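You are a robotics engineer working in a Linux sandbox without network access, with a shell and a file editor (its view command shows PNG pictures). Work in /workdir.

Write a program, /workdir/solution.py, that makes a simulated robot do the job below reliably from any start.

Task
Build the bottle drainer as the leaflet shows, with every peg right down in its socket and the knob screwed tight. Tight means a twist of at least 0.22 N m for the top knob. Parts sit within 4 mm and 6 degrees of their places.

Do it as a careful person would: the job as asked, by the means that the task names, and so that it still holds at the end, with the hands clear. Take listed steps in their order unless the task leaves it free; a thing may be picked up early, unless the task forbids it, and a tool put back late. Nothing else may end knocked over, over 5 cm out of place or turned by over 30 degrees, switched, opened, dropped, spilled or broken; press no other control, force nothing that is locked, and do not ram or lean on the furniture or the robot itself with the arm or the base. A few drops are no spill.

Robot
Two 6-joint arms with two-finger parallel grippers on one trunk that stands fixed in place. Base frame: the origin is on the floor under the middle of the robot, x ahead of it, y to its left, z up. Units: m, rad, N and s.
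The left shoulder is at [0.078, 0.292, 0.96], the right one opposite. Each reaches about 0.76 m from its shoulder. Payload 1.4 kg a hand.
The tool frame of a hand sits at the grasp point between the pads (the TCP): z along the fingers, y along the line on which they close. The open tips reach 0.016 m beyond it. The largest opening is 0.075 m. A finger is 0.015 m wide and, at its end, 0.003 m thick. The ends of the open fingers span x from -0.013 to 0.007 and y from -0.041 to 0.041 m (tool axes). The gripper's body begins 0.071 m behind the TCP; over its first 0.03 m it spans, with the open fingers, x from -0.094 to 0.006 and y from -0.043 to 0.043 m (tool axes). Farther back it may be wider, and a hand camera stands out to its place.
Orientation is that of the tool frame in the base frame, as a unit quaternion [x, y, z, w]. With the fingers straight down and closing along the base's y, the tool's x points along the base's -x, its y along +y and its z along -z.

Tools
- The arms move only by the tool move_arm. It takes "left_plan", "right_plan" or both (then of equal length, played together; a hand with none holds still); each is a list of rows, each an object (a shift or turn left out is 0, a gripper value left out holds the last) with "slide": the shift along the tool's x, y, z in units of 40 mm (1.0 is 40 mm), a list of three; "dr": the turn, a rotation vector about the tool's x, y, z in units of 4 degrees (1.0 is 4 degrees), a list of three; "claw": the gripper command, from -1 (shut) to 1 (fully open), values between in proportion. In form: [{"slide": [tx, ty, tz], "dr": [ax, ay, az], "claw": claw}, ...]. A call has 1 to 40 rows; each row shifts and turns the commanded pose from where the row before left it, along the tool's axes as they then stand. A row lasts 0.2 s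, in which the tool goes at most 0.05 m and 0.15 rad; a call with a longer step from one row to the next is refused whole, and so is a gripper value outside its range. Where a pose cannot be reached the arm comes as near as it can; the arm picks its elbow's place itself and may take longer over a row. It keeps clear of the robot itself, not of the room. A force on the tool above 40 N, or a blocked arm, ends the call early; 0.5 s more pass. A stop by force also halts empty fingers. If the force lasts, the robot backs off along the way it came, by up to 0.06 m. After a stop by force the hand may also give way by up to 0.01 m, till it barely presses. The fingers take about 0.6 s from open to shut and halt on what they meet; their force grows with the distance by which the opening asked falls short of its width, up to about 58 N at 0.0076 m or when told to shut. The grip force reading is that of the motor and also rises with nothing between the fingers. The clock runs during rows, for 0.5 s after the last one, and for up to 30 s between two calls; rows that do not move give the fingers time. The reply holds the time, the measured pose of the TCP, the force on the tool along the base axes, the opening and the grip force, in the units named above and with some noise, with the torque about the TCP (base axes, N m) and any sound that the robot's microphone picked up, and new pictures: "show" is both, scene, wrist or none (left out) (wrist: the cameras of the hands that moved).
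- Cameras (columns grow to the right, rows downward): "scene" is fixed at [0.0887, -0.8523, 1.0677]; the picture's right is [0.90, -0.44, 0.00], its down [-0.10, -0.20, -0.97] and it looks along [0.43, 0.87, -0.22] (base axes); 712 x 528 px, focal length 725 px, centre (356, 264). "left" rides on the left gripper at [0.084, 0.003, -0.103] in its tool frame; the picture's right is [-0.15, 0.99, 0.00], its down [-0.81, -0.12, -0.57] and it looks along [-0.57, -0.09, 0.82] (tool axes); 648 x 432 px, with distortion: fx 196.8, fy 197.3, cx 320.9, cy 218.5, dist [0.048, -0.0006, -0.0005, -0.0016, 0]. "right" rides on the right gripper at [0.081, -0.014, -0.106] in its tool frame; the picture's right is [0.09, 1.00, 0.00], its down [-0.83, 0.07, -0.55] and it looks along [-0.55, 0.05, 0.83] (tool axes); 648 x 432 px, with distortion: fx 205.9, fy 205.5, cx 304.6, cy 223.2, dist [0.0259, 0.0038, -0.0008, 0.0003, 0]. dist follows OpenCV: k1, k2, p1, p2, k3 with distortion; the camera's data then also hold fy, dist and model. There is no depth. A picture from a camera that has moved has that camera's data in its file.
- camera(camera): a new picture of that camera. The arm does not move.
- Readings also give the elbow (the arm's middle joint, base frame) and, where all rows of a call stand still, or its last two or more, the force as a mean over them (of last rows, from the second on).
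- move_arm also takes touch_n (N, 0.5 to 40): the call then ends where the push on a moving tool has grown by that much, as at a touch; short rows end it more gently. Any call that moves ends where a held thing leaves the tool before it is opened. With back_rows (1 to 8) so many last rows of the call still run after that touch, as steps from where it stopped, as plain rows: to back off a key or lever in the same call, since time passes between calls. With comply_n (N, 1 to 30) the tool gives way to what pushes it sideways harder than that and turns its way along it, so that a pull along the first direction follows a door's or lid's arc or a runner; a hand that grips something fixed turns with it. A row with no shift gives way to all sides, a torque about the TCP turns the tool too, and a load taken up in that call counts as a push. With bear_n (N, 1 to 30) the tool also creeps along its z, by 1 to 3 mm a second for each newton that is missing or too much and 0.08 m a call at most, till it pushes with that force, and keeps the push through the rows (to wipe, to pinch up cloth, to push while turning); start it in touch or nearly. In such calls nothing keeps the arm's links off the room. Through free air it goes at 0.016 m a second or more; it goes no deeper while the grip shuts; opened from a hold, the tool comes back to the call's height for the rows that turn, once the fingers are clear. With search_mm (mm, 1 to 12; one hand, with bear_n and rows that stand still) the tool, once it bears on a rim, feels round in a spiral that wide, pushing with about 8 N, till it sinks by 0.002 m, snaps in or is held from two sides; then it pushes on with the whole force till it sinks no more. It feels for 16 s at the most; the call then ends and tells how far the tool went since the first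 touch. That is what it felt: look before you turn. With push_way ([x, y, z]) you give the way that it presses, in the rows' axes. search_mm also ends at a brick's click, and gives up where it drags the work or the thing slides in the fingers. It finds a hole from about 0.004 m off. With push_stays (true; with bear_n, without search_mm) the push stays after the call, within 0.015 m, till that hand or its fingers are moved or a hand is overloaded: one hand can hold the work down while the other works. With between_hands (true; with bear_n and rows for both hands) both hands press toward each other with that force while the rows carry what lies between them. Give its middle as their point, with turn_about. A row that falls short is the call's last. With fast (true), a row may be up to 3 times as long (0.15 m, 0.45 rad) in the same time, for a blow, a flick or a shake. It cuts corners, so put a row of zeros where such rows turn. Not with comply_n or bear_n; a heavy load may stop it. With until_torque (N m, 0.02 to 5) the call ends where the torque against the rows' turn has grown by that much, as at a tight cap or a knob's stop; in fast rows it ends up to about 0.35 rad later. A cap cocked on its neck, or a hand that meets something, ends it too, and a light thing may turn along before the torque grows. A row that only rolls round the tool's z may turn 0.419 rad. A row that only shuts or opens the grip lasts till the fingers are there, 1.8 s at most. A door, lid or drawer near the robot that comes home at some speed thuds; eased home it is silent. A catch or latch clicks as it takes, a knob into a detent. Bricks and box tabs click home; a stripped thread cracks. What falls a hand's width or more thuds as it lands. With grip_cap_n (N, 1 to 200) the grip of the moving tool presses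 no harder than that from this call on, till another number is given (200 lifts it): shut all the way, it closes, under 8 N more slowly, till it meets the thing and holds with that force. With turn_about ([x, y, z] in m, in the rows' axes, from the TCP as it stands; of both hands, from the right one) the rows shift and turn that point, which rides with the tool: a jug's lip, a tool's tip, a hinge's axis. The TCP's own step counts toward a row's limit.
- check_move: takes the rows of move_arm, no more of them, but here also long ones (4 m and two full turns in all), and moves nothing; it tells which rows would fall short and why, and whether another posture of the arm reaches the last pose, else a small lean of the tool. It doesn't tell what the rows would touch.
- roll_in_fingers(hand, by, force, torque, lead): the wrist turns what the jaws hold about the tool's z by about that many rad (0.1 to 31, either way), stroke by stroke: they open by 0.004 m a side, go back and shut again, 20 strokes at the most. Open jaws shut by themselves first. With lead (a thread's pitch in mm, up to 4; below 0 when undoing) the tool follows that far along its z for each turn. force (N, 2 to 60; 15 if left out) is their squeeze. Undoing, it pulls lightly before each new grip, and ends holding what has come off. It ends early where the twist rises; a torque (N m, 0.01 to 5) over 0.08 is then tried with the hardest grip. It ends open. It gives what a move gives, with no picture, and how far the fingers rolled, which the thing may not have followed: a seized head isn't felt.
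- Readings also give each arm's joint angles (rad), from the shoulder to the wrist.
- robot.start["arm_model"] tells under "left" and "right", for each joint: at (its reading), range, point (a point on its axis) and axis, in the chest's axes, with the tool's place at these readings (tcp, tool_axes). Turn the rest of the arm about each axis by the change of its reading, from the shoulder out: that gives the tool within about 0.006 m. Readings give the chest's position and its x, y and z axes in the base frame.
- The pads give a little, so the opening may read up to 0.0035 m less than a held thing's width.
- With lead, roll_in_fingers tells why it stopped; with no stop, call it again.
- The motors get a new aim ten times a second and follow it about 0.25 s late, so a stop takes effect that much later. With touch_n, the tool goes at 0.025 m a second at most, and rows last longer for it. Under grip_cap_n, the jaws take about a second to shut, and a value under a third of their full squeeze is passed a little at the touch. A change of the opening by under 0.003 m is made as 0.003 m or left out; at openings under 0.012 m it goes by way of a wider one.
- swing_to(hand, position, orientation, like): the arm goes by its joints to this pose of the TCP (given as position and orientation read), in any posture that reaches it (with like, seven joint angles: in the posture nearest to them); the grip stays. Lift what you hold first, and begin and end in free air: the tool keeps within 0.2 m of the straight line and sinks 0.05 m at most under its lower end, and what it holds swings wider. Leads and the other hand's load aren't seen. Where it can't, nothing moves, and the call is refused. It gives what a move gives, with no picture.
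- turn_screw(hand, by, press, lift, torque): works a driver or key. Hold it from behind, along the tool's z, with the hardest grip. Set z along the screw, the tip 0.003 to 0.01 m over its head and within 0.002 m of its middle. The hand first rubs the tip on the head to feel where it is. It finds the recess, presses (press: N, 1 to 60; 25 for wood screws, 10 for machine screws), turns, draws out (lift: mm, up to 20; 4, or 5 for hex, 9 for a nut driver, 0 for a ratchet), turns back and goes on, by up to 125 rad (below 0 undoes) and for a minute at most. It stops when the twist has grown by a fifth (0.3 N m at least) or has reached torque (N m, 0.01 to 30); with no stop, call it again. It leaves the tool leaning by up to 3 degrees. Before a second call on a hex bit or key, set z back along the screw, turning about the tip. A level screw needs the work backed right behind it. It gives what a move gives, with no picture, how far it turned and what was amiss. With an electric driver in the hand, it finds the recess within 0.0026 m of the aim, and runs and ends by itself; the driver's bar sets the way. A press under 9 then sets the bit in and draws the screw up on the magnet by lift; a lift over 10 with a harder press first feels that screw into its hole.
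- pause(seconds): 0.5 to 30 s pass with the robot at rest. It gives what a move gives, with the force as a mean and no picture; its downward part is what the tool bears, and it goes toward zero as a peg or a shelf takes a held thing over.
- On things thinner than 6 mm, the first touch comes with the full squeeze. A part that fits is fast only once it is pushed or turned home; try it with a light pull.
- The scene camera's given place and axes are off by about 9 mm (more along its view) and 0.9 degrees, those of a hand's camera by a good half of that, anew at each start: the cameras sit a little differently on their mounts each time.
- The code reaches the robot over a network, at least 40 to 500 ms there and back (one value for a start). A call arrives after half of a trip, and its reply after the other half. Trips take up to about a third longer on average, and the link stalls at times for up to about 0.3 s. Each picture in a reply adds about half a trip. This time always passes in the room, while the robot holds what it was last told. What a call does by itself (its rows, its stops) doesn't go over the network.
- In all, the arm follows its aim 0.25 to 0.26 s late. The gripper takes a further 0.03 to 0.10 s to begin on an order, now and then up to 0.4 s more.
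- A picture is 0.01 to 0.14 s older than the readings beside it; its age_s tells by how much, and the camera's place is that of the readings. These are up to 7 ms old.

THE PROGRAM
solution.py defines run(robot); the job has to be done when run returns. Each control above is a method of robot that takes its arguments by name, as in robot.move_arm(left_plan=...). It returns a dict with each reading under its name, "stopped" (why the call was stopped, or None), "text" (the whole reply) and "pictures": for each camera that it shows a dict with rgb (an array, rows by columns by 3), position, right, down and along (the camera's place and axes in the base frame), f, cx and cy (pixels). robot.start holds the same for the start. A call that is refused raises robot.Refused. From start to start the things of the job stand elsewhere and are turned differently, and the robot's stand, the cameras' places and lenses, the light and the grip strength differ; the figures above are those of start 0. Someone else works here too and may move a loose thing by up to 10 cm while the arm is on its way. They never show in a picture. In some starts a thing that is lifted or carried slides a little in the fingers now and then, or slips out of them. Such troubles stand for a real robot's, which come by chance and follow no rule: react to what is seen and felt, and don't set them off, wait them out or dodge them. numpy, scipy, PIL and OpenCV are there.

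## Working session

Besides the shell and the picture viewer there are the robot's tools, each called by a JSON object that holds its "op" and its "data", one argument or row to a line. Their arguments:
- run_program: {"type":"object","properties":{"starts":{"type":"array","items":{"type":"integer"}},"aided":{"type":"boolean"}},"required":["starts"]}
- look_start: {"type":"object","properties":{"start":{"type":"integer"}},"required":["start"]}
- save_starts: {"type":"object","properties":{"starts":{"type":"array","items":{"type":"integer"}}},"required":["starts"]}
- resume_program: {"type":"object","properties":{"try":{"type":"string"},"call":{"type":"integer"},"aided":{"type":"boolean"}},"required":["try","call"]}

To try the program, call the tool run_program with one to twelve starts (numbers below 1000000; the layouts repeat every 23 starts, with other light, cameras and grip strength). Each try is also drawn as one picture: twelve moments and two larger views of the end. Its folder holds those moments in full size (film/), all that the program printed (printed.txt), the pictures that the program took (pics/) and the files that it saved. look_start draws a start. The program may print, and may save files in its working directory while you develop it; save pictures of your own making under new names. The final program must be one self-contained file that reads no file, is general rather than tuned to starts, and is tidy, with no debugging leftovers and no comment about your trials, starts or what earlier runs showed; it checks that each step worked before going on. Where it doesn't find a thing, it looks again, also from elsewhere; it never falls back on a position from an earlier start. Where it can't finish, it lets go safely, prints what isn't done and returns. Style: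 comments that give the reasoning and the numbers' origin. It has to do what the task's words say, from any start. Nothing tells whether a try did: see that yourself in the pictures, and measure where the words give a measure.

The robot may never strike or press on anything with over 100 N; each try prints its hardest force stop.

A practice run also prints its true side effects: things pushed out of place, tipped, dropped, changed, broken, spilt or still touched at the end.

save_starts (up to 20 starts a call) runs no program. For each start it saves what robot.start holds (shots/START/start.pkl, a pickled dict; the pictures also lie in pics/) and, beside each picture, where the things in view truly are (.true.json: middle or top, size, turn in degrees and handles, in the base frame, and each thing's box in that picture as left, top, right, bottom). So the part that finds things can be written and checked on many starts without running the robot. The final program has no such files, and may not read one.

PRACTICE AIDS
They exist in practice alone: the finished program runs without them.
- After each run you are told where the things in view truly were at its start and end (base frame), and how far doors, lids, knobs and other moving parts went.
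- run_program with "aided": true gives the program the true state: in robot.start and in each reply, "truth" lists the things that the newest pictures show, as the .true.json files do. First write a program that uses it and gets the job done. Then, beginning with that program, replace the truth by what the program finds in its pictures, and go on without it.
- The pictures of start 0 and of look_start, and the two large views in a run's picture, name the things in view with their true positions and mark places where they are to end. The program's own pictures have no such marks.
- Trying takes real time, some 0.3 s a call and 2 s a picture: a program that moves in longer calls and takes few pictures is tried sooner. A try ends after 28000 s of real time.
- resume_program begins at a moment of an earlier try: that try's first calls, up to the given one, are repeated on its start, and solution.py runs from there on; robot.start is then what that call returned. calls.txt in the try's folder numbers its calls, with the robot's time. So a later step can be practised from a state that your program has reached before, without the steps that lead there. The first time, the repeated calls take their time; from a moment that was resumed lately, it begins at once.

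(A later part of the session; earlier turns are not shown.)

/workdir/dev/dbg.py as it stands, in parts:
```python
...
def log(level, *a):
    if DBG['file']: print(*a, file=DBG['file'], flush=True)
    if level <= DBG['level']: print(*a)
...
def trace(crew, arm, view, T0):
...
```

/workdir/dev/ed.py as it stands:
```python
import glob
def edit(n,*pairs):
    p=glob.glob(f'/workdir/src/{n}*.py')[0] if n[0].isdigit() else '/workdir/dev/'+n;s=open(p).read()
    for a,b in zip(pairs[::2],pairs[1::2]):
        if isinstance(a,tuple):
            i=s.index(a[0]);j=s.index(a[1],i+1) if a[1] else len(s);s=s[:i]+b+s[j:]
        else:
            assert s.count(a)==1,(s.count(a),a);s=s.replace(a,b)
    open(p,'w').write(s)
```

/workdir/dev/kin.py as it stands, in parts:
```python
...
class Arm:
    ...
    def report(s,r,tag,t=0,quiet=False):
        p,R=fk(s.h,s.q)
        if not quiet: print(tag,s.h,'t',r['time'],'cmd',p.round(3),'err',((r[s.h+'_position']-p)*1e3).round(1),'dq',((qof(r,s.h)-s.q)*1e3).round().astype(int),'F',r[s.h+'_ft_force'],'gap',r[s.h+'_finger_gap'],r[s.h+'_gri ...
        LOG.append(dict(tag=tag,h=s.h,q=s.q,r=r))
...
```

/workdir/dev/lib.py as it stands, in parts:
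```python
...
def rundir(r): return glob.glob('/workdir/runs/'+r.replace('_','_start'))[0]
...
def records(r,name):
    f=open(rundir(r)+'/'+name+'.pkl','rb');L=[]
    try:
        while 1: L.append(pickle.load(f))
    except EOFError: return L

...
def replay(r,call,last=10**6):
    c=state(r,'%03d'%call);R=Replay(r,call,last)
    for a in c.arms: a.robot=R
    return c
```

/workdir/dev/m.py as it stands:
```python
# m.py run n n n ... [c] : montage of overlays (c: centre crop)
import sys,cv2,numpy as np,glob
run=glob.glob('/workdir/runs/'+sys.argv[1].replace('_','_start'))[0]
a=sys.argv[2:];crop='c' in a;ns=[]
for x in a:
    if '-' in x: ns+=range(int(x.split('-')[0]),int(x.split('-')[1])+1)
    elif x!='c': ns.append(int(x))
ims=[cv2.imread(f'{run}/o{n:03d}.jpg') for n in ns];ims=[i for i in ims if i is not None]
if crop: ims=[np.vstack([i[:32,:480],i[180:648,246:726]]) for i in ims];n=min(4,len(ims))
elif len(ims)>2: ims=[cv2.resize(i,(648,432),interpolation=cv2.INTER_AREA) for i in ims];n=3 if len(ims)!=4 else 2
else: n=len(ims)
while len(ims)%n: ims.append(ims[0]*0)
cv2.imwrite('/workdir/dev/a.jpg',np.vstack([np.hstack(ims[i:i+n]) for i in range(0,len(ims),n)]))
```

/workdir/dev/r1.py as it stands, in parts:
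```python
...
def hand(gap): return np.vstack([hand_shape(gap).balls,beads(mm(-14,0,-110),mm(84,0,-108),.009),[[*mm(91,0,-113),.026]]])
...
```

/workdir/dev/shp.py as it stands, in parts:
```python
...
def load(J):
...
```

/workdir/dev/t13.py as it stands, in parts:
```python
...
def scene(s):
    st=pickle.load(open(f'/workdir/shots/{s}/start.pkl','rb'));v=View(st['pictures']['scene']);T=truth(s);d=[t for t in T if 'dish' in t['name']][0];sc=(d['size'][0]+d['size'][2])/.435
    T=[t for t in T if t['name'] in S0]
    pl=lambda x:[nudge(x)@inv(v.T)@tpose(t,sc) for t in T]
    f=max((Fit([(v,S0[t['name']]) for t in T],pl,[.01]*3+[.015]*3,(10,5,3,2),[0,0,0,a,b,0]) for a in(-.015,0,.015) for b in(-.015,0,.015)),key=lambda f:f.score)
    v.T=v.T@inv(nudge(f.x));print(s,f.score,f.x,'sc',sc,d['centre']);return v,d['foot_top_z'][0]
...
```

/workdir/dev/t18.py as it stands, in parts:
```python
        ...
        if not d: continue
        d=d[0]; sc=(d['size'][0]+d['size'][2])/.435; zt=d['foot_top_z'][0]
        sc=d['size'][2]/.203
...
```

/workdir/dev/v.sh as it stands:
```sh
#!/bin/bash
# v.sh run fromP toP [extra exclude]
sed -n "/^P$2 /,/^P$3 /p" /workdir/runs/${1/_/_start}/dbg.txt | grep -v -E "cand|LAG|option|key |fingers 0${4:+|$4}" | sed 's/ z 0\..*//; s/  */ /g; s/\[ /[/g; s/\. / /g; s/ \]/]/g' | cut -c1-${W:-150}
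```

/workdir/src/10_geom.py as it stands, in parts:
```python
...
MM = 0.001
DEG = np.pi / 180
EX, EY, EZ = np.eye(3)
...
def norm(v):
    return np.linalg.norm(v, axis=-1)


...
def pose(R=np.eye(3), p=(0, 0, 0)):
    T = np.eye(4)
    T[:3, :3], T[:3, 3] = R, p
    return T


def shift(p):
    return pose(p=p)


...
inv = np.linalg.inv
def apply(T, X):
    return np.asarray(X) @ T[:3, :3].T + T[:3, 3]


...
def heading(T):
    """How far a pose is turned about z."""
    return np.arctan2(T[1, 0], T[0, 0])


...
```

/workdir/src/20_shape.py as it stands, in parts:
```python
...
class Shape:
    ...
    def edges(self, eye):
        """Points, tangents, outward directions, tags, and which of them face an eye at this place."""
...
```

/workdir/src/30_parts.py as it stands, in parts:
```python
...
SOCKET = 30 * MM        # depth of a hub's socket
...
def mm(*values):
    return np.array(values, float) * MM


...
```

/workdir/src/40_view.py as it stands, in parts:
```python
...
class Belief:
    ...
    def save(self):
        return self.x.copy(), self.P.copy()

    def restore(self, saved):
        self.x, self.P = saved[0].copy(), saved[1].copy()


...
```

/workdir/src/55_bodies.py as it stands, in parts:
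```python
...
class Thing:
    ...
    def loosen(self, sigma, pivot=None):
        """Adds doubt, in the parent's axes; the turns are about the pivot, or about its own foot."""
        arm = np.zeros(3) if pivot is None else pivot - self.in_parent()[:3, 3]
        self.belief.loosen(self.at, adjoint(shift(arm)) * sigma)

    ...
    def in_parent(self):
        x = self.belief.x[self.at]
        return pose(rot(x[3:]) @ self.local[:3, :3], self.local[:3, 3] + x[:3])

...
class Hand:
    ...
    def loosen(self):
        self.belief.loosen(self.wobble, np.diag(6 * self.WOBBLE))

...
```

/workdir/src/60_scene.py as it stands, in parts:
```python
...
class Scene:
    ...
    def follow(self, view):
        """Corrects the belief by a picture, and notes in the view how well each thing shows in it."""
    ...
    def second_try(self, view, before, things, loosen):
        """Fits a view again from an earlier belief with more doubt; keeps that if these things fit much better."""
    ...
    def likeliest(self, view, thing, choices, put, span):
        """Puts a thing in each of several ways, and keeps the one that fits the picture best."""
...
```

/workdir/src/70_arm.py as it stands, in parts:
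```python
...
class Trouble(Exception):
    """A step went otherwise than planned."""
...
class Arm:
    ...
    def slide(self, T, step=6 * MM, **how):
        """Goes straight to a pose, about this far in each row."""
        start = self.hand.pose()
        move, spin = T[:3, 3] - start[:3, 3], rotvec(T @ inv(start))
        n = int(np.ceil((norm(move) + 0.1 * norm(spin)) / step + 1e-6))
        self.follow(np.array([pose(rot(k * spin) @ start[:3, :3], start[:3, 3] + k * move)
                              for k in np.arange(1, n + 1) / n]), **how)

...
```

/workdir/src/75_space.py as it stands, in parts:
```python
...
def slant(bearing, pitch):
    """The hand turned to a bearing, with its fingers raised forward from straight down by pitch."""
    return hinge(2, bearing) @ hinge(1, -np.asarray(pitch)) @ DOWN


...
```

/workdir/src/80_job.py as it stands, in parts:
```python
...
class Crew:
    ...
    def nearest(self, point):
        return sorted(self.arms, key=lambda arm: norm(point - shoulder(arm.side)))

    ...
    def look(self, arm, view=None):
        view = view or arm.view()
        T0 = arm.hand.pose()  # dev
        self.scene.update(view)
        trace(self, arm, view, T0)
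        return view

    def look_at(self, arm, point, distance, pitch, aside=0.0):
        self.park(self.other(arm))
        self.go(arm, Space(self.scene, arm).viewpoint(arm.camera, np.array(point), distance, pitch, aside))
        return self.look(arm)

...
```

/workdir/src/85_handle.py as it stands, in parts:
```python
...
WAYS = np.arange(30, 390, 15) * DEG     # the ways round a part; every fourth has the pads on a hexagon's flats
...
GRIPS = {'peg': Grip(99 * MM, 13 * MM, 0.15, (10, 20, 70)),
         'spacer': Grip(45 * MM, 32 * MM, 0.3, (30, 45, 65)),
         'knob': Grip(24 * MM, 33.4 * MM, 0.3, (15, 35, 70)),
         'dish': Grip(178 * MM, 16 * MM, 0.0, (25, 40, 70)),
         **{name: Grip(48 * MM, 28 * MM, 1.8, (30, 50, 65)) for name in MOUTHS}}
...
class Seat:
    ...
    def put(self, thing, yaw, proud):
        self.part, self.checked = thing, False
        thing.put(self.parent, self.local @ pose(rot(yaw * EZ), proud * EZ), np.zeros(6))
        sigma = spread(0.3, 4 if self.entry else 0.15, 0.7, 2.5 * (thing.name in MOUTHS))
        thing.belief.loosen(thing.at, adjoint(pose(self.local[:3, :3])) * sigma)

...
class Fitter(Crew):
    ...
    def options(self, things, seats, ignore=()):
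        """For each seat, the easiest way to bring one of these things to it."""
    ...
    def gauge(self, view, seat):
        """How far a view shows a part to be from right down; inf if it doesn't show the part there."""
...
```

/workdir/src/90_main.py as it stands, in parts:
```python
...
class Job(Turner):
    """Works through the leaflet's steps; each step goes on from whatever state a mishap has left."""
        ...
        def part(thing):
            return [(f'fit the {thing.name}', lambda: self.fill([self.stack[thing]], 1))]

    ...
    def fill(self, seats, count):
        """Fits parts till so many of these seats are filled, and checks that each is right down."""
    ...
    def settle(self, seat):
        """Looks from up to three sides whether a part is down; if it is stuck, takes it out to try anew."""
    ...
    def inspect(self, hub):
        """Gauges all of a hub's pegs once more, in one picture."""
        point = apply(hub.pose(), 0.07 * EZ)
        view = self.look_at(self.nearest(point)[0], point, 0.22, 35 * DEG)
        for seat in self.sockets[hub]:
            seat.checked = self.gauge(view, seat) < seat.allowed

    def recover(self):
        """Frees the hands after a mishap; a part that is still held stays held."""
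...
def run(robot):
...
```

```bash
cd /workdir && rm -rf dev/src_bak4 && cp -r src dev/src_bak4 && cd dev && cat > t20.py <<'E'
from lib import *
import re
for r in ['024_0','024_7','024_21']:
    names=sorted(f.split('/')[-1][2:5] for f in glob.glob(rundir(r)+'/s_*.bin'))
    out=[]
    for nm in names[4:9]:
        c=replay(r,int(nm))
        g0=Job.gauge
        def g(self,view,seat):
            h=g0(self,view,seat)
            dummy=[p for p in self.scene.pegs if p.parent in self.scene.racks][0]
            for s in self.sockets[self.scene.green]:
                if s.part: continue
                was=dummy.parent,dummy.local,self.scene.belief.save()
                fit=self.scene.likeliest(view,dummy,np.arange(0,SOCKET,5*MM),lambda z:s.put(dummy,0,z),0)
                if fit.seen.sum()>8: out.append((round(float(fit.score),2),int(fit.seen.sum())))
                s.part=None;dummy.parent,dummy.local=was[:2];self.scene.belief.restore(was[2])
            return h
        Job.gauge=g
        n=sum(bool(s.part) for s in c.sockets[c.scene.green])
        try: c.recover();c.fill(c.sockets[c.scene.green],n+1)
        except (End,Trouble) as e: print('end',nm,repr(e))
        Job.gauge=g0
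    print(r,sorted(out))
E
OMP_NUM_THREADS=1 timeout 550 python t20.py
```

```text
end 171 End(224, 'move_arm')
024_0 [(0.06, 29), (0.07, 23), (0.07, 23), (0.07, 40), (0.12, 28), (0.12, 63), (0.13, 58), (0.14, 65), (0.14, 70), (0.15, 71), (0.16, 49), (0.18, 31), (0.76, 29)]
024_7 [(0.06, 38), (0.08, 51), (0.09, 41), (0.12, 28), (0.13, 71), (0.16, 50), (0.17, 60), (0.21, 48), (0.21, 54), (0.24, 47), (0.56, 45), (0.58, 39), (0.61, 9), (0.71, 31), (0.94, 10)]
024_21 [(0.07, 12), (0.11, 59), (0.11, 79), (0.12, 13), (0.12, 13), (0.13, 49), (0.13, 93), (0.16, 53), (0.17, 56), (0.17, 69), (0.2, 22), (0.21, 43), (0.57, 17)]
```

```bash
cd /workdir/dev && cat > e.py <<'E'
from ed import edit
edit('30',"SOCKET = 30 * MM ","SOCKET = 28 * MM ")
edit('60',('    def second_try','    def likeliest'),'''    def second_try(self, view, before, things, loosen):
        """Fits a view again from an earlier belief with more doubt; keeps that if these things fit much better."""
        def merit():
            hits, seen, _ = sum((view.report[t] for t in things if t in view.fitted), np.zeros(3))
            return np.array([hits, hits / max(seen, 4)])

        first, notes, to_beat = self.belief.save(), (view.report, view.fitted), 1.08 * merit() + [3, 0]
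        self.belief.restore(before)
        loosen()
        self.follow(view)
        log(1, '   second try', len(things), all(merit() > to_beat), merit(), to_beat)
        if any(merit() < to_beat):
            self.belief.restore(first)
            view.report, view.fitted = notes

''',"""[t for t in self.things if not t.parent
""","""[t for t in self.things if not t.parent and t.name != 'peg'
""")
edit('85',"level < -seat.depth - 6 * MM","level < -seat.depth - 8 * MM","level < 1.5 * MM - seat.depth","level < -seat.depth",
('        # Holding a broad part',"        askew ="),'''        # Holding a broad part with only the fingers' ends gains some reach.
        pitch, short = np.array(list(itertools.product(
            range(least, most + 1, 5), mm(0, 9, 14) if GRIPS[name].width > 20 * MM else (0,)))).T[..., None]
        poses = shift(GRIPS[name].height * self.table.scale * EZ) @ slant(WAYS, pitch * DEG)
        poses[..., 3] -= short[..., None] * poses[..., 2]
''',"0.7 * short + np","(short / (10 * MM)) ** 4 + np",
('    def gauge',None),'''    def gauge(self, view, seat):
        """How far a view shows a part to be from right down; inf if it isn't there, NaN if the view can't tell."""
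        thing, was = seat.part, (seat.part.local, self.scene.belief.save())
        yaw = heading(inv(seat.local) @ thing.in_parent())
        # A peg's sides fit at any depth, and only its end tells, so each depth is tried.
        for deepest in sorted({SOCKET, max(SOCKET, seat.entry)}):
            fit = self.scene.likeliest(view, thing, np.arange(0, deepest, 5 * MM), lambda z: seat.put(thing, yaw, z), 0)
            doubt = np.sqrt(np.trace(self.scene.belief.P[thing.at, thing.at][:3, :3]))
            log(1, '   proud', round(seat.proud * 1e3, 1), round(fit.score, 2), round(fit.seen.sum()), round(doubt * 1e3, 1))
            if fit.score > (0.47 if thing.name == 'peg' else 0.33) and doubt < 1.5 * MM:
                return abs(seat.proud)
        thing.local = was[0]
        self.scene.belief.restore(was[1])
        # Where there is no such part, chance gives up to a quarter of its edges.
        return np.inf if fit.seen.sum() > 15 and fit.score < 0.3 else np.nan


''')
edit('90',('    def settle','        (option,) = self.options([thing], [seat])'),'''    def settle(self, seat):
        """Looks till one view shows a part right down or three show that it isn't; takes a stuck one out again."""
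        thing, heights = seat.part, []
        if not thing or seat.checked:
            return
        point = apply(thing.pose(), GRIPS[thing.name].height * EZ)
        for aside, arm in itertools.product((0, 40, -40), self.nearest(point)):
            with contextlib.suppress(NoWay):
                height = self.gauge(self.look_at(arm, point, 0.18, 35 * DEG, aside * DEG), seat)
                heights += [] if np.isnan(height) else [height]
            if len(heights) == 3 or min(heights, default=1) < seat.allowed:
                break
        # Where the pictures can't tell, it counts that the part was felt to go in.
        seat.checked = len(heights) < 3 or min(heights) < seat.allowed
        if seat.checked:
            return
        if np.isinf(np.median(heights)):
            thing.parent = seat.part = None
            raise Trouble(f'the {thing.name} is not in its seat')
''',('    def inspect','    def recover'),'''    def inspect(self, hub):
        """Gauges all of a hub's pegs once more. One camera alone sees some of them end on, or not at all."""
        point, seats = apply(hub.pose(), 0.07 * EZ), self.sockets[hub]
        for arm in self.nearest(point):
            with contextlib.suppress(NoWay):
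                view = seats and self.look_at(arm, point, 0.22, 35 * DEG)
                for seat in seats:
                    seat.checked = self.gauge(view, seat) < seat.allowed
            seats = [seat for seat in seats if not seat.checked]

''')
edit('70','''def wrench(''','''class NoWay(Trouble):
    """A move was not begun, since there is no room or reach for it."""


def wrench(''','''raise Trouble(f"the way is beyond''','''raise NoWay(f"the way is beyond''')
edit('75',"Trouble('there is no clear","NoWay('there is no clear","Trouble('there is no place","NoWay('there is no place")
edit('80',('    @staticmethod\n    def back_off','    def look('),'''    @staticmethod
    def back_off(arm):
        """Leaves a tight place by the way noted for it, as far as the arm reaches."""
        goal, arm.way_out = arm.way_out, None
        for short in () if goal is None else (0, 0.2, 0.4, 0.6, 0.8):
            with contextlib.suppress(NoWay):
                return arm.slide(shift(short * (arm.hand.pose() - goal)[:3, 3]) @ goal, free=True)

''')
E
python e.py; head -30 ../src/10_geom.py; ls ../src
```

```text
import collections
import functools
import itertools

import cv2
import numpy as np
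from scipy.linalg import block_diag
from scipy.sparse.csgraph import dijkstra
from scipy.spatial import ConvexHull
from scipy.spatial.transform import Rotation

MM = 0.001
DEG = np.pi / 180
EX, EY, EZ = np.eye(3)


# ---------------------------------------------------------------- geometry

def norm(v):
    return np.linalg.norm(v, axis=-1)


def unit(v):
    v = np.asarray(v, float)
    return v / np.maximum(norm(v), 1e-12)[..., None]


def rot(v):
    """Rotation matrix of a rotation vector."""
    return cv2.Rodrigues(np.array(v, float))[0]
10_geom.py
20_shape.py
30_parts.py
40_view.py
50_kin.py
55_bodies.py
60_scene.py
70_arm.py
75_space.py
80_job.py
85_handle.py
88_turn.py
90_main.py
```

```bash
cd /workdir && grep -E "on stud|pulled" runs/02[0-4]*/dbg.txt | sed 's/runs.//; s/.dbg.txt//; s/  */ /g'; grep -E "walk|turned|swing plan|found dish|TROUB" runs/024_start6/dbg.txt | tail -42 | sed 's/  */ /g'| cut -c1-110 | grep -v "fingers missed"
```

```text
021_start1: on stud [ 0.3 -0.3 -0.7] [2.8 0.9 0.6]
021_start1: pulled 0.0 [-2.5 -3. -5.2]
021_start18: on stud [-1.2 3.9 1. ] [-1.5 0.2 3.4]
021_start18: pulled 11.7 [ 3.6 -2.5 -0.3]
021_start18: on stud [-0.5 1.1 1.3] [ 0.6 -0.5 4. ]
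021_start18: pulled 11.7 [-4.6 1.5 -1.8]
021_start18: on stud [ 0.1 -0.2 -0.4] [0.2 0.1 2.4]
021_start18: pulled -0.4 [-4.2 0.9 -2.7]
024_start0: on stud [-0.6 0.8 1.4] [ 3.5 -1.7 2.5]
024_start0: pulled -0.6 [-2.4 0.7 -4.7]
024_start1: on stud [ 0.4 -0.3 0.2] [2.3 2.5 0.3]
024_start1: pulled 0.1 [-0.2 -2.6 -4.4]
024_start16: on stud [ 0.2 0.9 -0.2] [1.5 1. 5.9]
024_start16: pulled -0.1 [-0.8 -3.4 -5.1]
024_start21: on stud [-0.4 -1.5 3.2] [-2. 0.7 -0.1]
024_start21: pulled 8.8 [-4.2 -2.8 -1.8]
024_start21: on stud [ 1. -0.9 0.2] [-3.9 -3.1 4.5]
024_start21: pulled -0.1 [-0.1 -2.3 -4.6]
024_start6: on stud [-1.1 0.9 0.5] [1.5 0.3 2.3]
024_start6: pulled -0.1 [-2.3 -2.9 -5. ]
024_start7: on stud [-1.6 1.5 1.6] [-0.6 0.5 5.3]
024_start7: pulled 5.3 [-3.2 -2.4 -1.9]
024_start7: on stud [-0.8 0.3 1.7] [-2.3 -0.8 3.5]
024_start7: pulled 6.1 [-1.9 -2.3 -1. ]
024_start7: on stud [-1.9 2.2 3.9] [-2.2 -0.3 5.3]
024_start7: pulled 4.8 [ 0.7 0.4 -0.4]
 turned 1 [0.485 0.022]
TROUBLE get every peg of the red hub right down the peg is not in its seat P 185 c 722 g of the {hub.name} rig
 found dish [ 0.402 -0.006] 0.71
TROUBLE get every peg of the red hub right down the peg is not where it was P 191 c 734 "solution.py", line 17
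 swing plan knob -120 [0. 0. 0.] left 1.6 1 40
 walk 11 -12.1 6.6 [-12.1 -6.4 0.8] [ 6.4 -3.6 -2.5] 0.29 0.0
 walk 10 6.9 8.0 [-7.5 2.4 -0.5] [-5.9 -1.8 -5.6] 0.19 0.0
 walk 10 -2.2 7.5 [-1.5 -3.6 1.3] [ 8.2 1.5 -3.4] -0.04 0.0
 walk 9 1.0 7.7 [-1.7 3.8 -0.8] [-6.9 -2.3 -5.9] 0.35 0.0
 walk 8 -10.4 5.6 [-9.4 -6.2 0.9] [ 7.5 -1.3 -2.2] 0.17 0.0
 walk 7 9.0 7.4 [-10. 3.3 -1.1] [-10.4 2.8 -3.7] 0.19 0.0
 walk 7 3.5 8.1 [ 4. -1.2 1.4] [12.6 -1.1 -6.2] 0.03 0.0
 walk 6 -2.0 7.7 [ 1.5 6.3 -1.2] [-11.5 4.3 -7.4] 0.42 0.0
 walk 5 -10.2 5.7 [-8.7 -6.4 0.3] [ 4. 0.3 -3.2] 0.28 0.0
 walk 4 7.7 7.2 [-8.6 3.1 -1. ] [-10.2 2.4 -5.6] 0.23 0.0
 walk 4 -0.7 7.1 [-0.4 -1.3 0.7] [ 9.5 1.7 -5.7] -0.05 0.0
 walk 3 2.2 7.5 [-2.6 5.7 -0.8] [-9.5 2.8 -5.3] 0.22 0.0
 walk 2 -3.9 6.8 [-2.3 -5.6 -0.6] [ 3.5 1.9 -8.4] 0.46 0.0
 walk 1 1.0 7.0 [-2.3 5.2 -0.6] [-9.8 2.9 -6. ] 0.2 0.0
 turned 2 [ 0.4 -0.001]
 swing plan knob -60 [ 0.003 -0.004 -0. ] right 0.8 1 35
 walk 6 -1.9 8.6 [-1.8 -2.5 0.3] [ 8.6 0.6 -5.2] 0.32 0.0
 walk 5 -3.5 7.9 [ 3.6 -0.5 -1. ] [ -8.3 -0.8 -11.3] 0.18 -0.3
 walk 4 3.2 8.5 [ 3.2 -4.7 0.3] [ 9.9 1.6 -8.3] 0.21 -0.3
 walk 3 -3.8 7.8 [ 3.9 0.1 -1.4] [-7.7 -2.5 -7.3] 0.23 -0.3
 walk 2 1.8 8.2 [ 1.9 -2.5 0.6] [ 8.7 0. -6.2] 0.42 -0.3
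 walk 1 -3.2 7.5 [ 3.1 0.7 -1.4] [-8.5 -1.5 -8.9] 0.26 -0.3
 turned 61 [ 0.406 -0.001]
 swing plan knob -60 [-0.004 -0.004 0. ] right 0.8 1 35
 walk 6 -3.1 8.4 [-3. -3.1 0.2] [ 8.5 -0.7 -3.3] 0.33 0.0
 walk 5 -2.8 7.8 [ 3.1 -1.8 -1.2] [-9.7 -1.7 -8.3] 0.25 0.0
 walk 4 2.2 8.3 [ 2.1 -0.9 0.3] [ 7.4 0.8 -4.6] 0.4 0.0
 walk 3 -4.9 7.3 [ 4.9 -2.1 -1.2] [ -7.6 -2. -12.4] 0.3 0.0
 walk 2 3.2 7.9 [ 3.1 -2.3 0.5] [10.5 0.6 -6.6] 0.33 0.0
 walk 1 -3.0 7.3 [ 2.9 1.5 -1.4] [-8.1 -0.1 -7.8] 0.36 0.0
 turned 1 [ 0.405 -0.002]
TROUBLE get every peg of the red hub right down the peg is not where it was P 204 c 796 "solution.py", line 17
TROUBLE get every peg of the red hub right down the peg is not where it was P 207 c 802 "solution.py", line 17
TROUBLE get every peg of the red hub right down no hand can bring the peg to its seat P 232 c 857 ht down', la
TROUBLE get every peg of the red hub right down no hand can bring the peg to its seat P 232 c 857 ht down', la
TROUBLE get every peg of the red hub right down no hand can bring the peg to its seat P 232 c 857 ht down', la
TROUBLE get every peg of the red hub right down no hand can bring the peg to its seat P 232 c 857 ht down', la
```

```bash
cd /workdir/dev && cat > mv.py <<'E'
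# mv.py run... : sudden moves of standing things in the truth
import sys,glob,pickle,numpy as np
for a in sys.argv[1:]:
  for d in sorted(glob.glob('/workdir/runs/'+a.replace('_','_start')+('' if '_' in a else '_*'))):
    f=open(d+'/calls.pkl','rb');i=-1;last={};out=[]
    try:
        while 1:
            n,x=pickle.load(f);i+=1
            for t in x.get('truth') or []:
                if 'peg' in t['name'] or 'bottle' in t['name']: continue
                c=np.array(t['centre'])
                if t['name'] in last:
                    j,c0=last[t['name']]
                    if np.linalg.norm(c-c0)>.012 and abs(c[2]-c0[2])<.012 and t['foot_top_z'][0]<.745: out.append('%s c%d-%d %s'%(t['name'],j,i,((c-c0)[:2]*1e3).round()))
                last[t['name']]=i,c
    except EOFError: pass
    print(d.split('/')[-1],'; '.join(out))
E
python mv.py 021 024; W=120 ./v.sh 024_6 186 191 "truth|second|likeli|File|\^|~|raise|return|Trouble:"
```

```text
021_start0 
021_start1 drip dish c314-315 [-11.  -5.]; drip dish c441-442 [-4. 17.]; drip dish c531-532 [ -6. -17.]
021_start10 
021_start16 
021_start18 drip dish c33-34 [-48.  -4.]; drip dish c389-390 [-2. 14.]
021_start6 drip dish c33-34 [ 0. 21.]
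021_start7 drip dish c33-34 [-81.  63.]; drip dish c42-43 [-23.   3.]; drip dish c170-171 [-19.  -8.]; green hub c170-171 [-19.  -8.]
021_start8 
024_start0 drip dish c177-178 [-20.  -5.]; drip dish c178-179 [21. 10.]; drip dish c179-180 [-19. -11.]; drip dish c180-181 [15. 10.]; drip dish c181-182 [-17. -11.]; drip dish c182-183 [15. 10.]; drip dish c183-184 [-20. -10.]; drip dish c184-185 [19. 11.]; drip dish c185-186 [-19.  -9.]; drip dish c186-187 [15.  2.]; drip dish c187-188 [-12.   1.]; drip dish c188-189 [14.  0.]; drip dish c189-190 [-17.   0.]; drip dish c190-191 [17. -1.]; drip dish c191-192 [-16.   0.]; drip dish c192-193 [18.  0.]; drip dish c230-231 [-18.  -5.]; drip dish c231-232 [18. 12.]; drip dish c232-233 [-18. -12.]; drip dish c233-234 [19. 12.]; drip dish c234-235 [-19. -10.]; drip dish c235-236 [21. 10.]; drip dish c236-237 [-20. -11.]; drip dish c237-238 [15.  2.]; drip dish c504-505 [12. 13.]; drip dish c517-518 [10. 14.]; drip dish c616-617 [-26.  -7.]; drip dish c617-618 [18. 10.]; drip dish c618-619 [-20.  -8.]; drip dish c619-620 [21.  8.]; drip dish c621-622 [17.  6.]; drip dish c622-623 [-28. -15.]; drip dish c623-624 [16. 10.]; drip dish c624-625 [-15.  -5.]; drip dish c625-626 [18.  8.]; drip dish c626-627 [-16.  -7.]; drip dish c627-628 [19.  7.]; drip dish c628-629 [-20.  -7.]; drip dish c629-630 [17.  1.]; drip dish c630-631 [-15.   2.]; drip dish c631-632 [16. -1.]; drip dish c632-633 [-18.  -1.]; drip dish c633-634 [21. -1.]; drip dish c677-678 [-24.  -3.]; drip dish c678-679 [26.  7.]; drip dish c679-680 [-24.  -9.]; drip dish c680-681 [18.  8.]; drip dish c681-682 [-20.  -9.]; drip dish c682-683 [18.  9.]; drip dish c683-684 [-14.  -4.]; drip dish c684-685 [16.  7.]; drip dish c685-686 [-20. -14.]; drip dish c686-687 [19. 12.]; drip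 dish c687-688 [-16.  -3.]; drip dish c688-689 [19.  7.]; drip dish c689-690 [-23. -11.]; drip dish c690-691 [22.  8.]
024_start1 drip dish c206-207 [-17.  -5.]; drip dish c207-208 [22.  8.]; drip dish c208-209 [-20. -10.]; drip dish c209-210 [15.  8.]; drip dish c210-211 [-18.  -7.]; drip dish c211-212 [18.  6.]; drip dish c212-213 [-16.  -5.]; drip dish c213-214 [18.  5.]; drip dish c214-215 [-21.  -6.]; drip dish c215-216 [14.  5.]; drip dish c216-217 [-19.  -3.]; drip dish c217-218 [21.  6.]; drip dish c218-219 [-24.  -4.]; drip dish c219-220 [18.  3.]; drip dish c791-792 [-5. 19.]
024_start10 drip dish c220-221 [-18.  -5.]; drip dish c221-222 [16.  8.]; drip dish c222-223 [-16.  -6.]; drip dish c223-224 [18.  7.]; drip dish c224-225 [-18.  -8.]; drip dish c225-226 [15.  7.]; drip dish c298-299 [ -1. -14.]; drip dish c310-311 [ -1. -13.]; drip dish c322-323 [ -1. -12.]; drip dish c333-334 [ 0. 15.]
024_start16 drip dish c144-145 [-17.  -4.]; drip dish c145-146 [20.  8.]; drip dish c146-147 [-21. -10.]; drip dish c147-148 [20. 10.]; drip dish c188-189 [-19.  -5.]; drip dish c189-190 [20.  7.]; drip dish c190-191 [-19.  -8.]; drip dish c191-192 [20.  8.]; drip dish c192-193 [-22. -10.]; drip dish c193-194 [20. 10.]; drip dish c233-234 [-17.  -5.]; drip dish c234-235 [20.  6.]; drip dish c235-236 [-21.  -9.]; drip dish c236-237 [19.  8.]; drip dish c237-238 [-22. -10.]; drip dish c238-239 [20.  9.]; drip dish c239-240 [-21. -11.]; drip dish c240-241 [18.  6.]; drip dish c594-595 [-15.   7.]; drip dish c596-597 [-16.   8.]; drip dish c654-655 [-17. -21.]; drip dish c827-828 [-3. 13.]
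024_start21 drip dish c176-177 [ -4. -28.]; drip dish c177-178 [ 2. 27.]; drip dish c178-179 [ -1. -27.]; drip dish c179-180 [ 2. 23.]; drip dish c180-181 [ -6. -21.]; drip dish c181-182 [ 5. 22.]; drip dish c221-222 [ -5. -27.]; drip dish c222-223 [ 4. 27.]; drip dish c223-224 [ -2. -22.]; drip dish c224-225 [ 3. 24.]; drip dish c225-226 [ -6. -22.]; drip dish c226-227 [ 6. 23.]; drip dish c264-265 [ -3. -26.]; drip dish c265-266 [ 1. 27.]; drip dish c266-267 [  1. -25.]; drip dish c267-268 [ 2. 22.]; drip dish c268-269 [ -6. -21.]; drip dish c269-270 [ 7. 22.]; drip dish c364-365 [-16.   0.]; drip dish c366-367 [-14.   0.]; drip dish c587-588 [-1. 16.]; drip dish c683-684 [-24.  -4.]; drip dish c684-685 [28. -1.]; drip dish c685-686 [-25.  -1.]; drip dish c686-687 [24.  1.]; drip dish c687-688 [-21.  -3.]; drip dish c688-689 [20.  3.]; drip dish c689-690 [-23.  -7.]; drip dish c690-691 [22.  6.]; drip dish c691-692 [-17.  -8.]; drip dish c692-693 [18.  2.]; drip dish c758-759 [-23.  12.]; drip dish c759-760 [ 32. -27.]; drip dish c760-761 [-17.   5.]; drip dish c761-762 [14.  6.]; drip dish c762-763 [-22.  10.]; drip dish c763-764 [ 21. -17.]; drip dish c764-765 [-19.  12.]; drip dish c765-766 [15. -6.]; drip dish c766-767 [-16.  10.]; drip dish c767-768 [ 20. -10.]; drip dish c768-769 [-22.   7.]; drip dish c769-770 [16. -7.]; drip dish c779-780 [-22.  12.]; drip dish c780-781 [ 28. -22.]; drip dish c781-782 [-18.  10.]; drip dish c782-783 [15.  0.]; drip dish c783-784 [-20.  15.]; drip dish c784-785 [ 23. -21.]; drip dish c785-786 [-15.   9.]; drip dish c786-787 [12. -3.]
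024_start6 drip dish c205-206 [-18.  -3.]; drip dish c206-207 [19.  6.]; drip dish c207-208 [-20.  -6.]; drip dish c208-209 [19.  7.]; drip dish c209-210 [-18.  -7.]; drip dish c210-211 [18.  7.]; drip dish c211-212 [-21.  -9.]; drip dish c212-213 [19.  6.]; drip dish c492-493 [-8. 19.]; drip dish c620-621 [-27.  -5.]; drip dish c621-622 [26.  7.]; drip dish c622-623 [-24. -11.]; drip dish c623-624 [20.  9.]; drip dish c624-625 [-21. -10.]; drip dish c625-626 [18. 10.]; drip dish c626-627 [-19.  -9.]; drip dish c627-628 [17. 10.]; drip dish c629-630 [16.  8.]; drip dish c630-631 [-22. -11.]; drip dish c631-632 [20.  9.]; drip dish c671-672 [-22.  -3.]; drip dish c672-673 [21.  2.]; drip dish c673-674 [-21.  -2.]; drip dish c674-675 [26.  0.]; drip dish c675-676 [-20.   0.]; drip dish c676-677 [18.  3.]; drip dish c677-678 [-22.  -2.]; drip dish c678-679 [23.  3.]; drip dish c679-680 [-22.  -7.]; drip dish c680-681 [17.  3.]; drip dish c732-733 [-83. -28.]; drip dish c741-742 [-33.  -6.]; drip dish c742-743 [25.  7.]; drip dish c743-744 [-13.  -4.]; drip dish c744-745 [19.  5.]; drip dish c745-746 [-28.  -9.]; drip dish c746-747 [19.  8.]; drip dish c748-749 [17.  6.]; drip dish c749-750 [-31. -12.]; drip dish c750-751 [20.  8.]; drip dish c752-753 [17.  5.]; drip dish c753-754 [-20. -10.]; drip dish c754-755 [21. 10.]; drip dish c769-770 [-23.  -2.]; drip dish c770-771 [27.  3.]; drip dish c771-772 [-20.  -7.]; drip dish c772-773 [21.  7.]; drip dish c773-774 [-21.  -6.]; drip dish c774-775 [22.  5.]; drip dish c784-785 [-24.  -4.]; drip dish c785-786 [26.  2.]; drip dish c786-787 [-22.  -1.]; drip dish c787-788 [23.  0.]; drip dish c788-789 [-23.  -3.]; drip dish c789-790 [19.  5.]
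024_start7 drip dish c33-34 [-10.   9.]; drip dish c34-35 [-15.  15.]; drip dish c35-36 [-15.  14.]; drip dish c36-37 [-13.  14.]; drip dish c37-38 [-14.  14.]; drip dish c38-39 [-14.  15.]; drip dish c39-40 [-15.  16.]; drip dish c193-194 [ -5. -21.]; green hub c193-194 [ -6. -22.]; drip dish c194-195 [-1. 22.]; green hub c194-195 [ 0. 22.]; drip dish c195-196 [  0. -19.]; green hub c195-196 [ -1. -18.]; drip dish c196-197 [-1. 21.]; green hub c196-197 [-1. 21.]; drip dish c197-198 [ -2. -21.]; green hub c197-198 [ -2. -22.]; drip dish c198-199 [ 1. 22.]; green hub c198-199 [ 1. 23.]; drip dish c237-238 [  5. -22.]; green hub c237-238 [  4. -23.]; drip dish c238-239 [-5. 19.]; green hub c238-239 [-5. 18.]; drip dish c239-240 [  5. -19.]; green hub c239-240 [  6. -18.]; drip dish c240-241 [-7. 17.]; green hub c240-241 [-8. 16.]; drip dish c241-242 [  4. -19.]; green hub c241-242 [  5. -18.]; drip dish c242-243 [-4. 19.]; green hub c242-243 [-5. 18.]; drip dish c473-474 [ -7. -19.]; green hub c473-474 [ -6. -19.]; drip dish c533-534 [-15.  -2.]; green hub c533-534 [-15.  -2.]; drip dish c534-535 [-17.   1.]; green hub c534-535 [-17.   1.]; drip dish c535-536 [-15.  -1.]; green hub c535-536 [-15.  -1.]
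024_start8 drip dish c34-35 [  1. -13.]; drip dish c45-46 [-1. 14.]; drip dish c67-68 [ 0. 14.]; drip dish c253-254 [-17.  -7.]; green hub c253-254 [-17.  -6.]; drip dish c254-255 [15. 10.]; green hub c254-255 [15.  9.]; drip dish c255-256 [-16.  -7.]; green hub c255-256 [-16.  -6.]; drip dish c256-257 [18.  8.]; green hub c256-257 [18.  7.]; drip dish c257-258 [-11.  -5.]; green hub c257-258 [-11.  -5.]; drip dish c258-259 [13.  1.]; green hub c258-259 [13.  2.]; drip dish c259-260 [-22.  -4.]; green hub c259-260 [-22.  -4.]; drip dish c260-261 [22.  8.]; green hub c260-261 [22.  7.]; drip dish c261-262 [-21.  -8.]; green hub c261-262 [-21.  -7.]; drip dish c262-263 [20.  8.]; green hub c262-263 [20.  7.]; drip dish c263-264 [-18.  -6.]; green hub c263-264 [-19.  -6.]; drip dish c264-265 [19.  5.]; green hub c264-265 [20.  5.]
P186 c724 t1646 left look_at<seek<fetch [0.1 -0.2 -0.3] dis 0.76/252 gre 0.69/134 rac 0.81/153 peg 0.91/4 peg 0.85/50
P187 c726 t1651 left look_at<seek<fetch [-0 -0 -0.] 
P188 c728 t1656 left look_at<seek<fetch [-0.2 1 -0.3] dis 0.65/1029 gre 0.62/438 red 0.65/416 spa 0.59/22 kno 0.80/18 ra
P189 c730 t1661 left look_at<seek<fetch [-0.5 0.3 -0.3] dis 0.74/813 gre 0.74/386 red 0.70/287 spa 0.74/42 rac 0.96/23 p
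 found peg [0.274 0.035] 0.77
P190 c732 t1667 left look_at<seek<fetch [-0.1 0.3 -0.1] dis 0.70/717 gre 0.69/305 red 0.65/293 spa 0.70/21 rac 0.85/146 
 costs [np.float64(0.1)] ('left', 20)
 found dish [0.402 -0.006] 0.71
P191 c734 t1673 left confirm<grasp<take [0 4.5 0.3] dis 0.71/780 gre 0.68/362 red 0.70/279 spa 0.70/27 kno 0.77/3 rac 0.
```

```bash
cd /workdir/dev && sed -i 's/^import collections$/import collections\nimport contextlib/' ../src/10_geom.py && cat > t21.py <<'E'
from lib import *
C=records('024_6','calls')
for i in range(731,735):
    n,x=C[i];print(i,n,x.get('time'),x.get('left_position'),x.get('left_ft_force'),[(t['centre'],t['yaw']) for t in x.get('truth',[]) if t['name']=='drip dish'],[l for l in x['text'].split('\n') if l and not l.startswith(('time', 'left', 'right', 'chest'))][:2] if n!='camera' else '')
E
python t21.py; python m.py 024_6 189-191; grep -n -B12 "not where it was" ../runs/024_start6/dbg.txt | head -16 | cut -c1-150;  grep "found knob" ../runs/024_start6/dbg.txt; grep -B3 -A3 "found dish" ../runs/024_start1/dbg.txt | cut -c1-120 | tail -7
```

```text
731 move_arm 1667.1 [0.391, 0.1082, 0.9131] [0.2, 1.5, 0.0] [([0.485, 0.02, 0.827], -73.0)] []
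732 camera None None None [([0.485, 0.02, 0.827], -73.0)] 
733 move_arm 1672.6 [0.3219, 0.027, 0.9053] [8.4, 8.5, 10.2] [([0.402, -0.008, 0.827], -26.0)] []
734 camera None None None [([0.402, -0.008, 0.827], -26.0)] 
665-   cand dish [0.812 0.288] 0.5 0.18 308.0 True
666-   cand dish [0.812 0.144] 0.49 0.18 239.0 False
667-   cand dish [0.812 0.144] 0.49 0.21 206.0 False
668-   cand dish [0.812 0.144] 0.49 0.21 261.0 False
669-   cand dish [0.866 0.444] 0.44 0.17 176.0 True
670-   cand dish [0.866 0.444] 0.44 0.17 205.0 True
671-   cand dish [0.866 0.444] 0.44 0.17 180.0 True
672-   cand knob [ 0.548 -0.318] 0.83 0.07 89.0 True
673-   cand knob [ 0.524 -0.348] 0.71 0.22 73.0 True
674-   cand knob [ 0.482 -0.15 ] 0.51 0.16 40.0 True
675-   cand knob [ 0.578 -0.108] 0.51 0.22 32.0 True
676-P84 c308 t707 right confirm<grasp<take [-0.7 -0.5 -0. ] dis 0.47/260 gre 0.46/179 spa 0.74/8 kno! 0.03/60 rac 0.15/3 rac 0.78/344 peg 0.44/18 peg 
677:TROUBLE fit the knob the knob is not where it was P 84 c 308 "solution.py", line 1768, in take
678-    self.grasp(arm, thing, grip, unit(way_out))
679-    ~~~~~~~~~~^^^^^^^^^^^^^^^^^^^^^^^^^^^^^^^^^
680-  File "solution.py", line 1734, in grasp
   found knob [ 0.52  -0.258] 0.58
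   found knob [ 0.537 -0.335] 0.72
   cand dish [ 0.524 -0.054] 0.61 0.39 616.0 True
   cand dish [ 0.524 -0.054] 0.61 0.63 612.0 True
   cand dish [ 0.524 -0.054] 0.61 0.64 575.0 True
   found dish [ 0.512 -0.076] 0.64
   cand peg [ 0.878 -0.354] 0.67 0.1 39.0 True
   cand peg [ 0.878 -0.312] 0.67 0.09 37.0 True
   cand peg [ 0.872 -0.402] 0.66 0.09 40.0 True
```

View /workdir/dev/a.jpg

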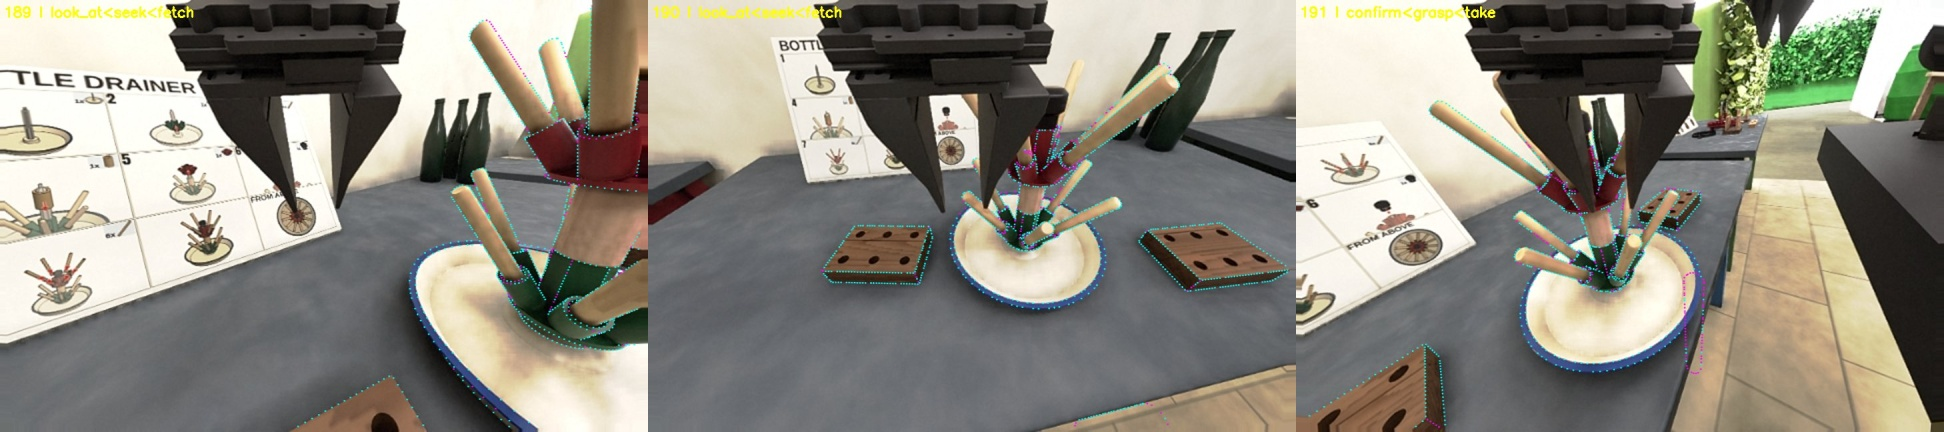

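```bash
cd /workdir/dev && for s in 0 1 6 7 8 10 16 21; do echo == $s; awk '/^P[0-9]/{p=$1} /found (knob|spacer|green|red|rack|dish)/{printf "%s:%s ", p, $0}' ../runs/024_start$s/dbg.txt | sed 's/  */ /g; s/found //g'; echo; done; grep -E "^P([0-9]|1[0-9]|2[01]) " ../runs/024_start6/dbg.txt | grep -o -E "^P[0-9]+|kno.? [0-9./]+" | tr '\n' ' '; python m.py 024_6 16 17 20 84
```

```text
== 0
: dish [0.517 0.066] 0.63 : rack [0.49 0.305] 0.72 : spacer [ 0.71 -0.242] 0.66 : knob [0.634 0.399] 0.58 P1: green hub [0.658 0.296] 0.51 P2: rack [ 0.512 -0.246] 0.7 P2: red hub [ 0.381 -0.2 ] 0.47 
== 1
: dish [ 0.537 -0.072] 0.67 : rack [0.492 0.191] 0.72 : green hub [ 0.705 -0.106] 0.5 : red hub [0.658 0.204] 0.46 : spacer [0.641 0.303] 0.63 P2: rack [ 0.515 -0.372] 0.61 P8: knob [ 0.597 -0.413] 0.75 P60: dish [ 0.51 -0.075] 0.65 P99: dish [ 0.512 -0.076] 0.68 P106: dish [ 0.512 -0.076] 0.64 
== 6
: dish [ 0.51 -0.002] 0.67 : rack [0.509 0.246] 0.78 : green hub [0.651 0.205] 0.44 : red hub [ 0.744 -0.049] 0.5 : spacer [0.404 0.221] 0.87 P2: rack [ 0.41 -0.244] 0.67 P2: knob [ 0.52 -0.258] 0.58 P84: knob [ 0.537 -0.335] 0.72 P190: dish [ 0.402 -0.006] 0.71 
== 7
: dish [ 0.706 -0.104] 0.61 : rack [0.571 0.193] 0.72 : green hub [0.684 0.311] 0.42 : spacer [0.472 0.062] 0.77 P2: rack [ 0.479 -0.236] 0.64 P2: red hub [ 0.496 -0.429] 0.42 P3: knob [ 0.682 -0.41 ] 0.59 P12: rack [ 0.48 -0.245] 0.64 P12: red hub [ 0.496 -0.44 ] 0.42 P94: knob [ 0.672 -0.405] 0.69 P95: knob [ 0.684 -0.406] 0.65 
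== 8
: rack [0.504 0.179] 0.84 : green hub [ 0.673 -0.088] 0.45 : red hub [0.688 0.227] 0.54 : knob [0.404 0.264] 0.74 P2: dish [ 0.494 -0.073] 0.71 P2: rack [ 0.487 -0.38 ] 0.61 P4: spacer [ 0.702 -0.494] 0.57 P121: dish [ 0.484 -0.062] 0.71 P122: dish [ 0.485 -0.062] 0.67 
== 10
: rack [0.5 0.127] 0.79 : green hub [0.637 0.102] 0.46 : red hub [ 0.693 -0.122] 0.49 : spacer [0.569 0.213] 0.77 P2: dish [ 0.462 -0.102] 0.7 P2: rack [ 0.477 -0.382] 0.67 P2: knob [ 0.764 -0.332] 0.59 
== 16
: dish [ 0.609 -0.076] 0.62 : rack [0.419 0.164] 0.77 : spacer [0.612 0.354] 0.72 P2: rack [ 0.451 -0.307] 0.56 P2: green hub [ 0.655 -0.531] 0.42 P2: red hub [0.702 0.223] 0.46 P5: knob [ 0.56 -0.433] 0.73 P107: dish [ 0.627 -0.055] 0.6 
== 21
: dish [ 0.65 -0.113] 0.62 : rack [0.459 0.207] 0.77 : green hub [0.594 0.154] 0.42 P2: rack [ 0.471 -0.257] 0.6 P2: spacer [ 0.486 -0.118] 0.64 P5: knob [ 0.583 -0.357] 0.75 P6: red hub [ 0.69 -0.266] 0.6 
P1 P2 P3 kno 0.58/13 P4 kno 0.67/15 P5 kno 0.69/19 P6 kno 0.58/13 P7 kno 0.51/21 P8 kno 0.69/31 P9 kno 0.73/22 P10 kno 0.68/17 P11 P12 P13 kno 0.57/13 P14 kno 0.67/15 P15 kno 0.69/19 P16 kno 0.57/13 P17 kno 0.51/22 P18 kno 0.69/31 P19 kno 0.74/22 P20 kno 0.68/17 P21 
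```

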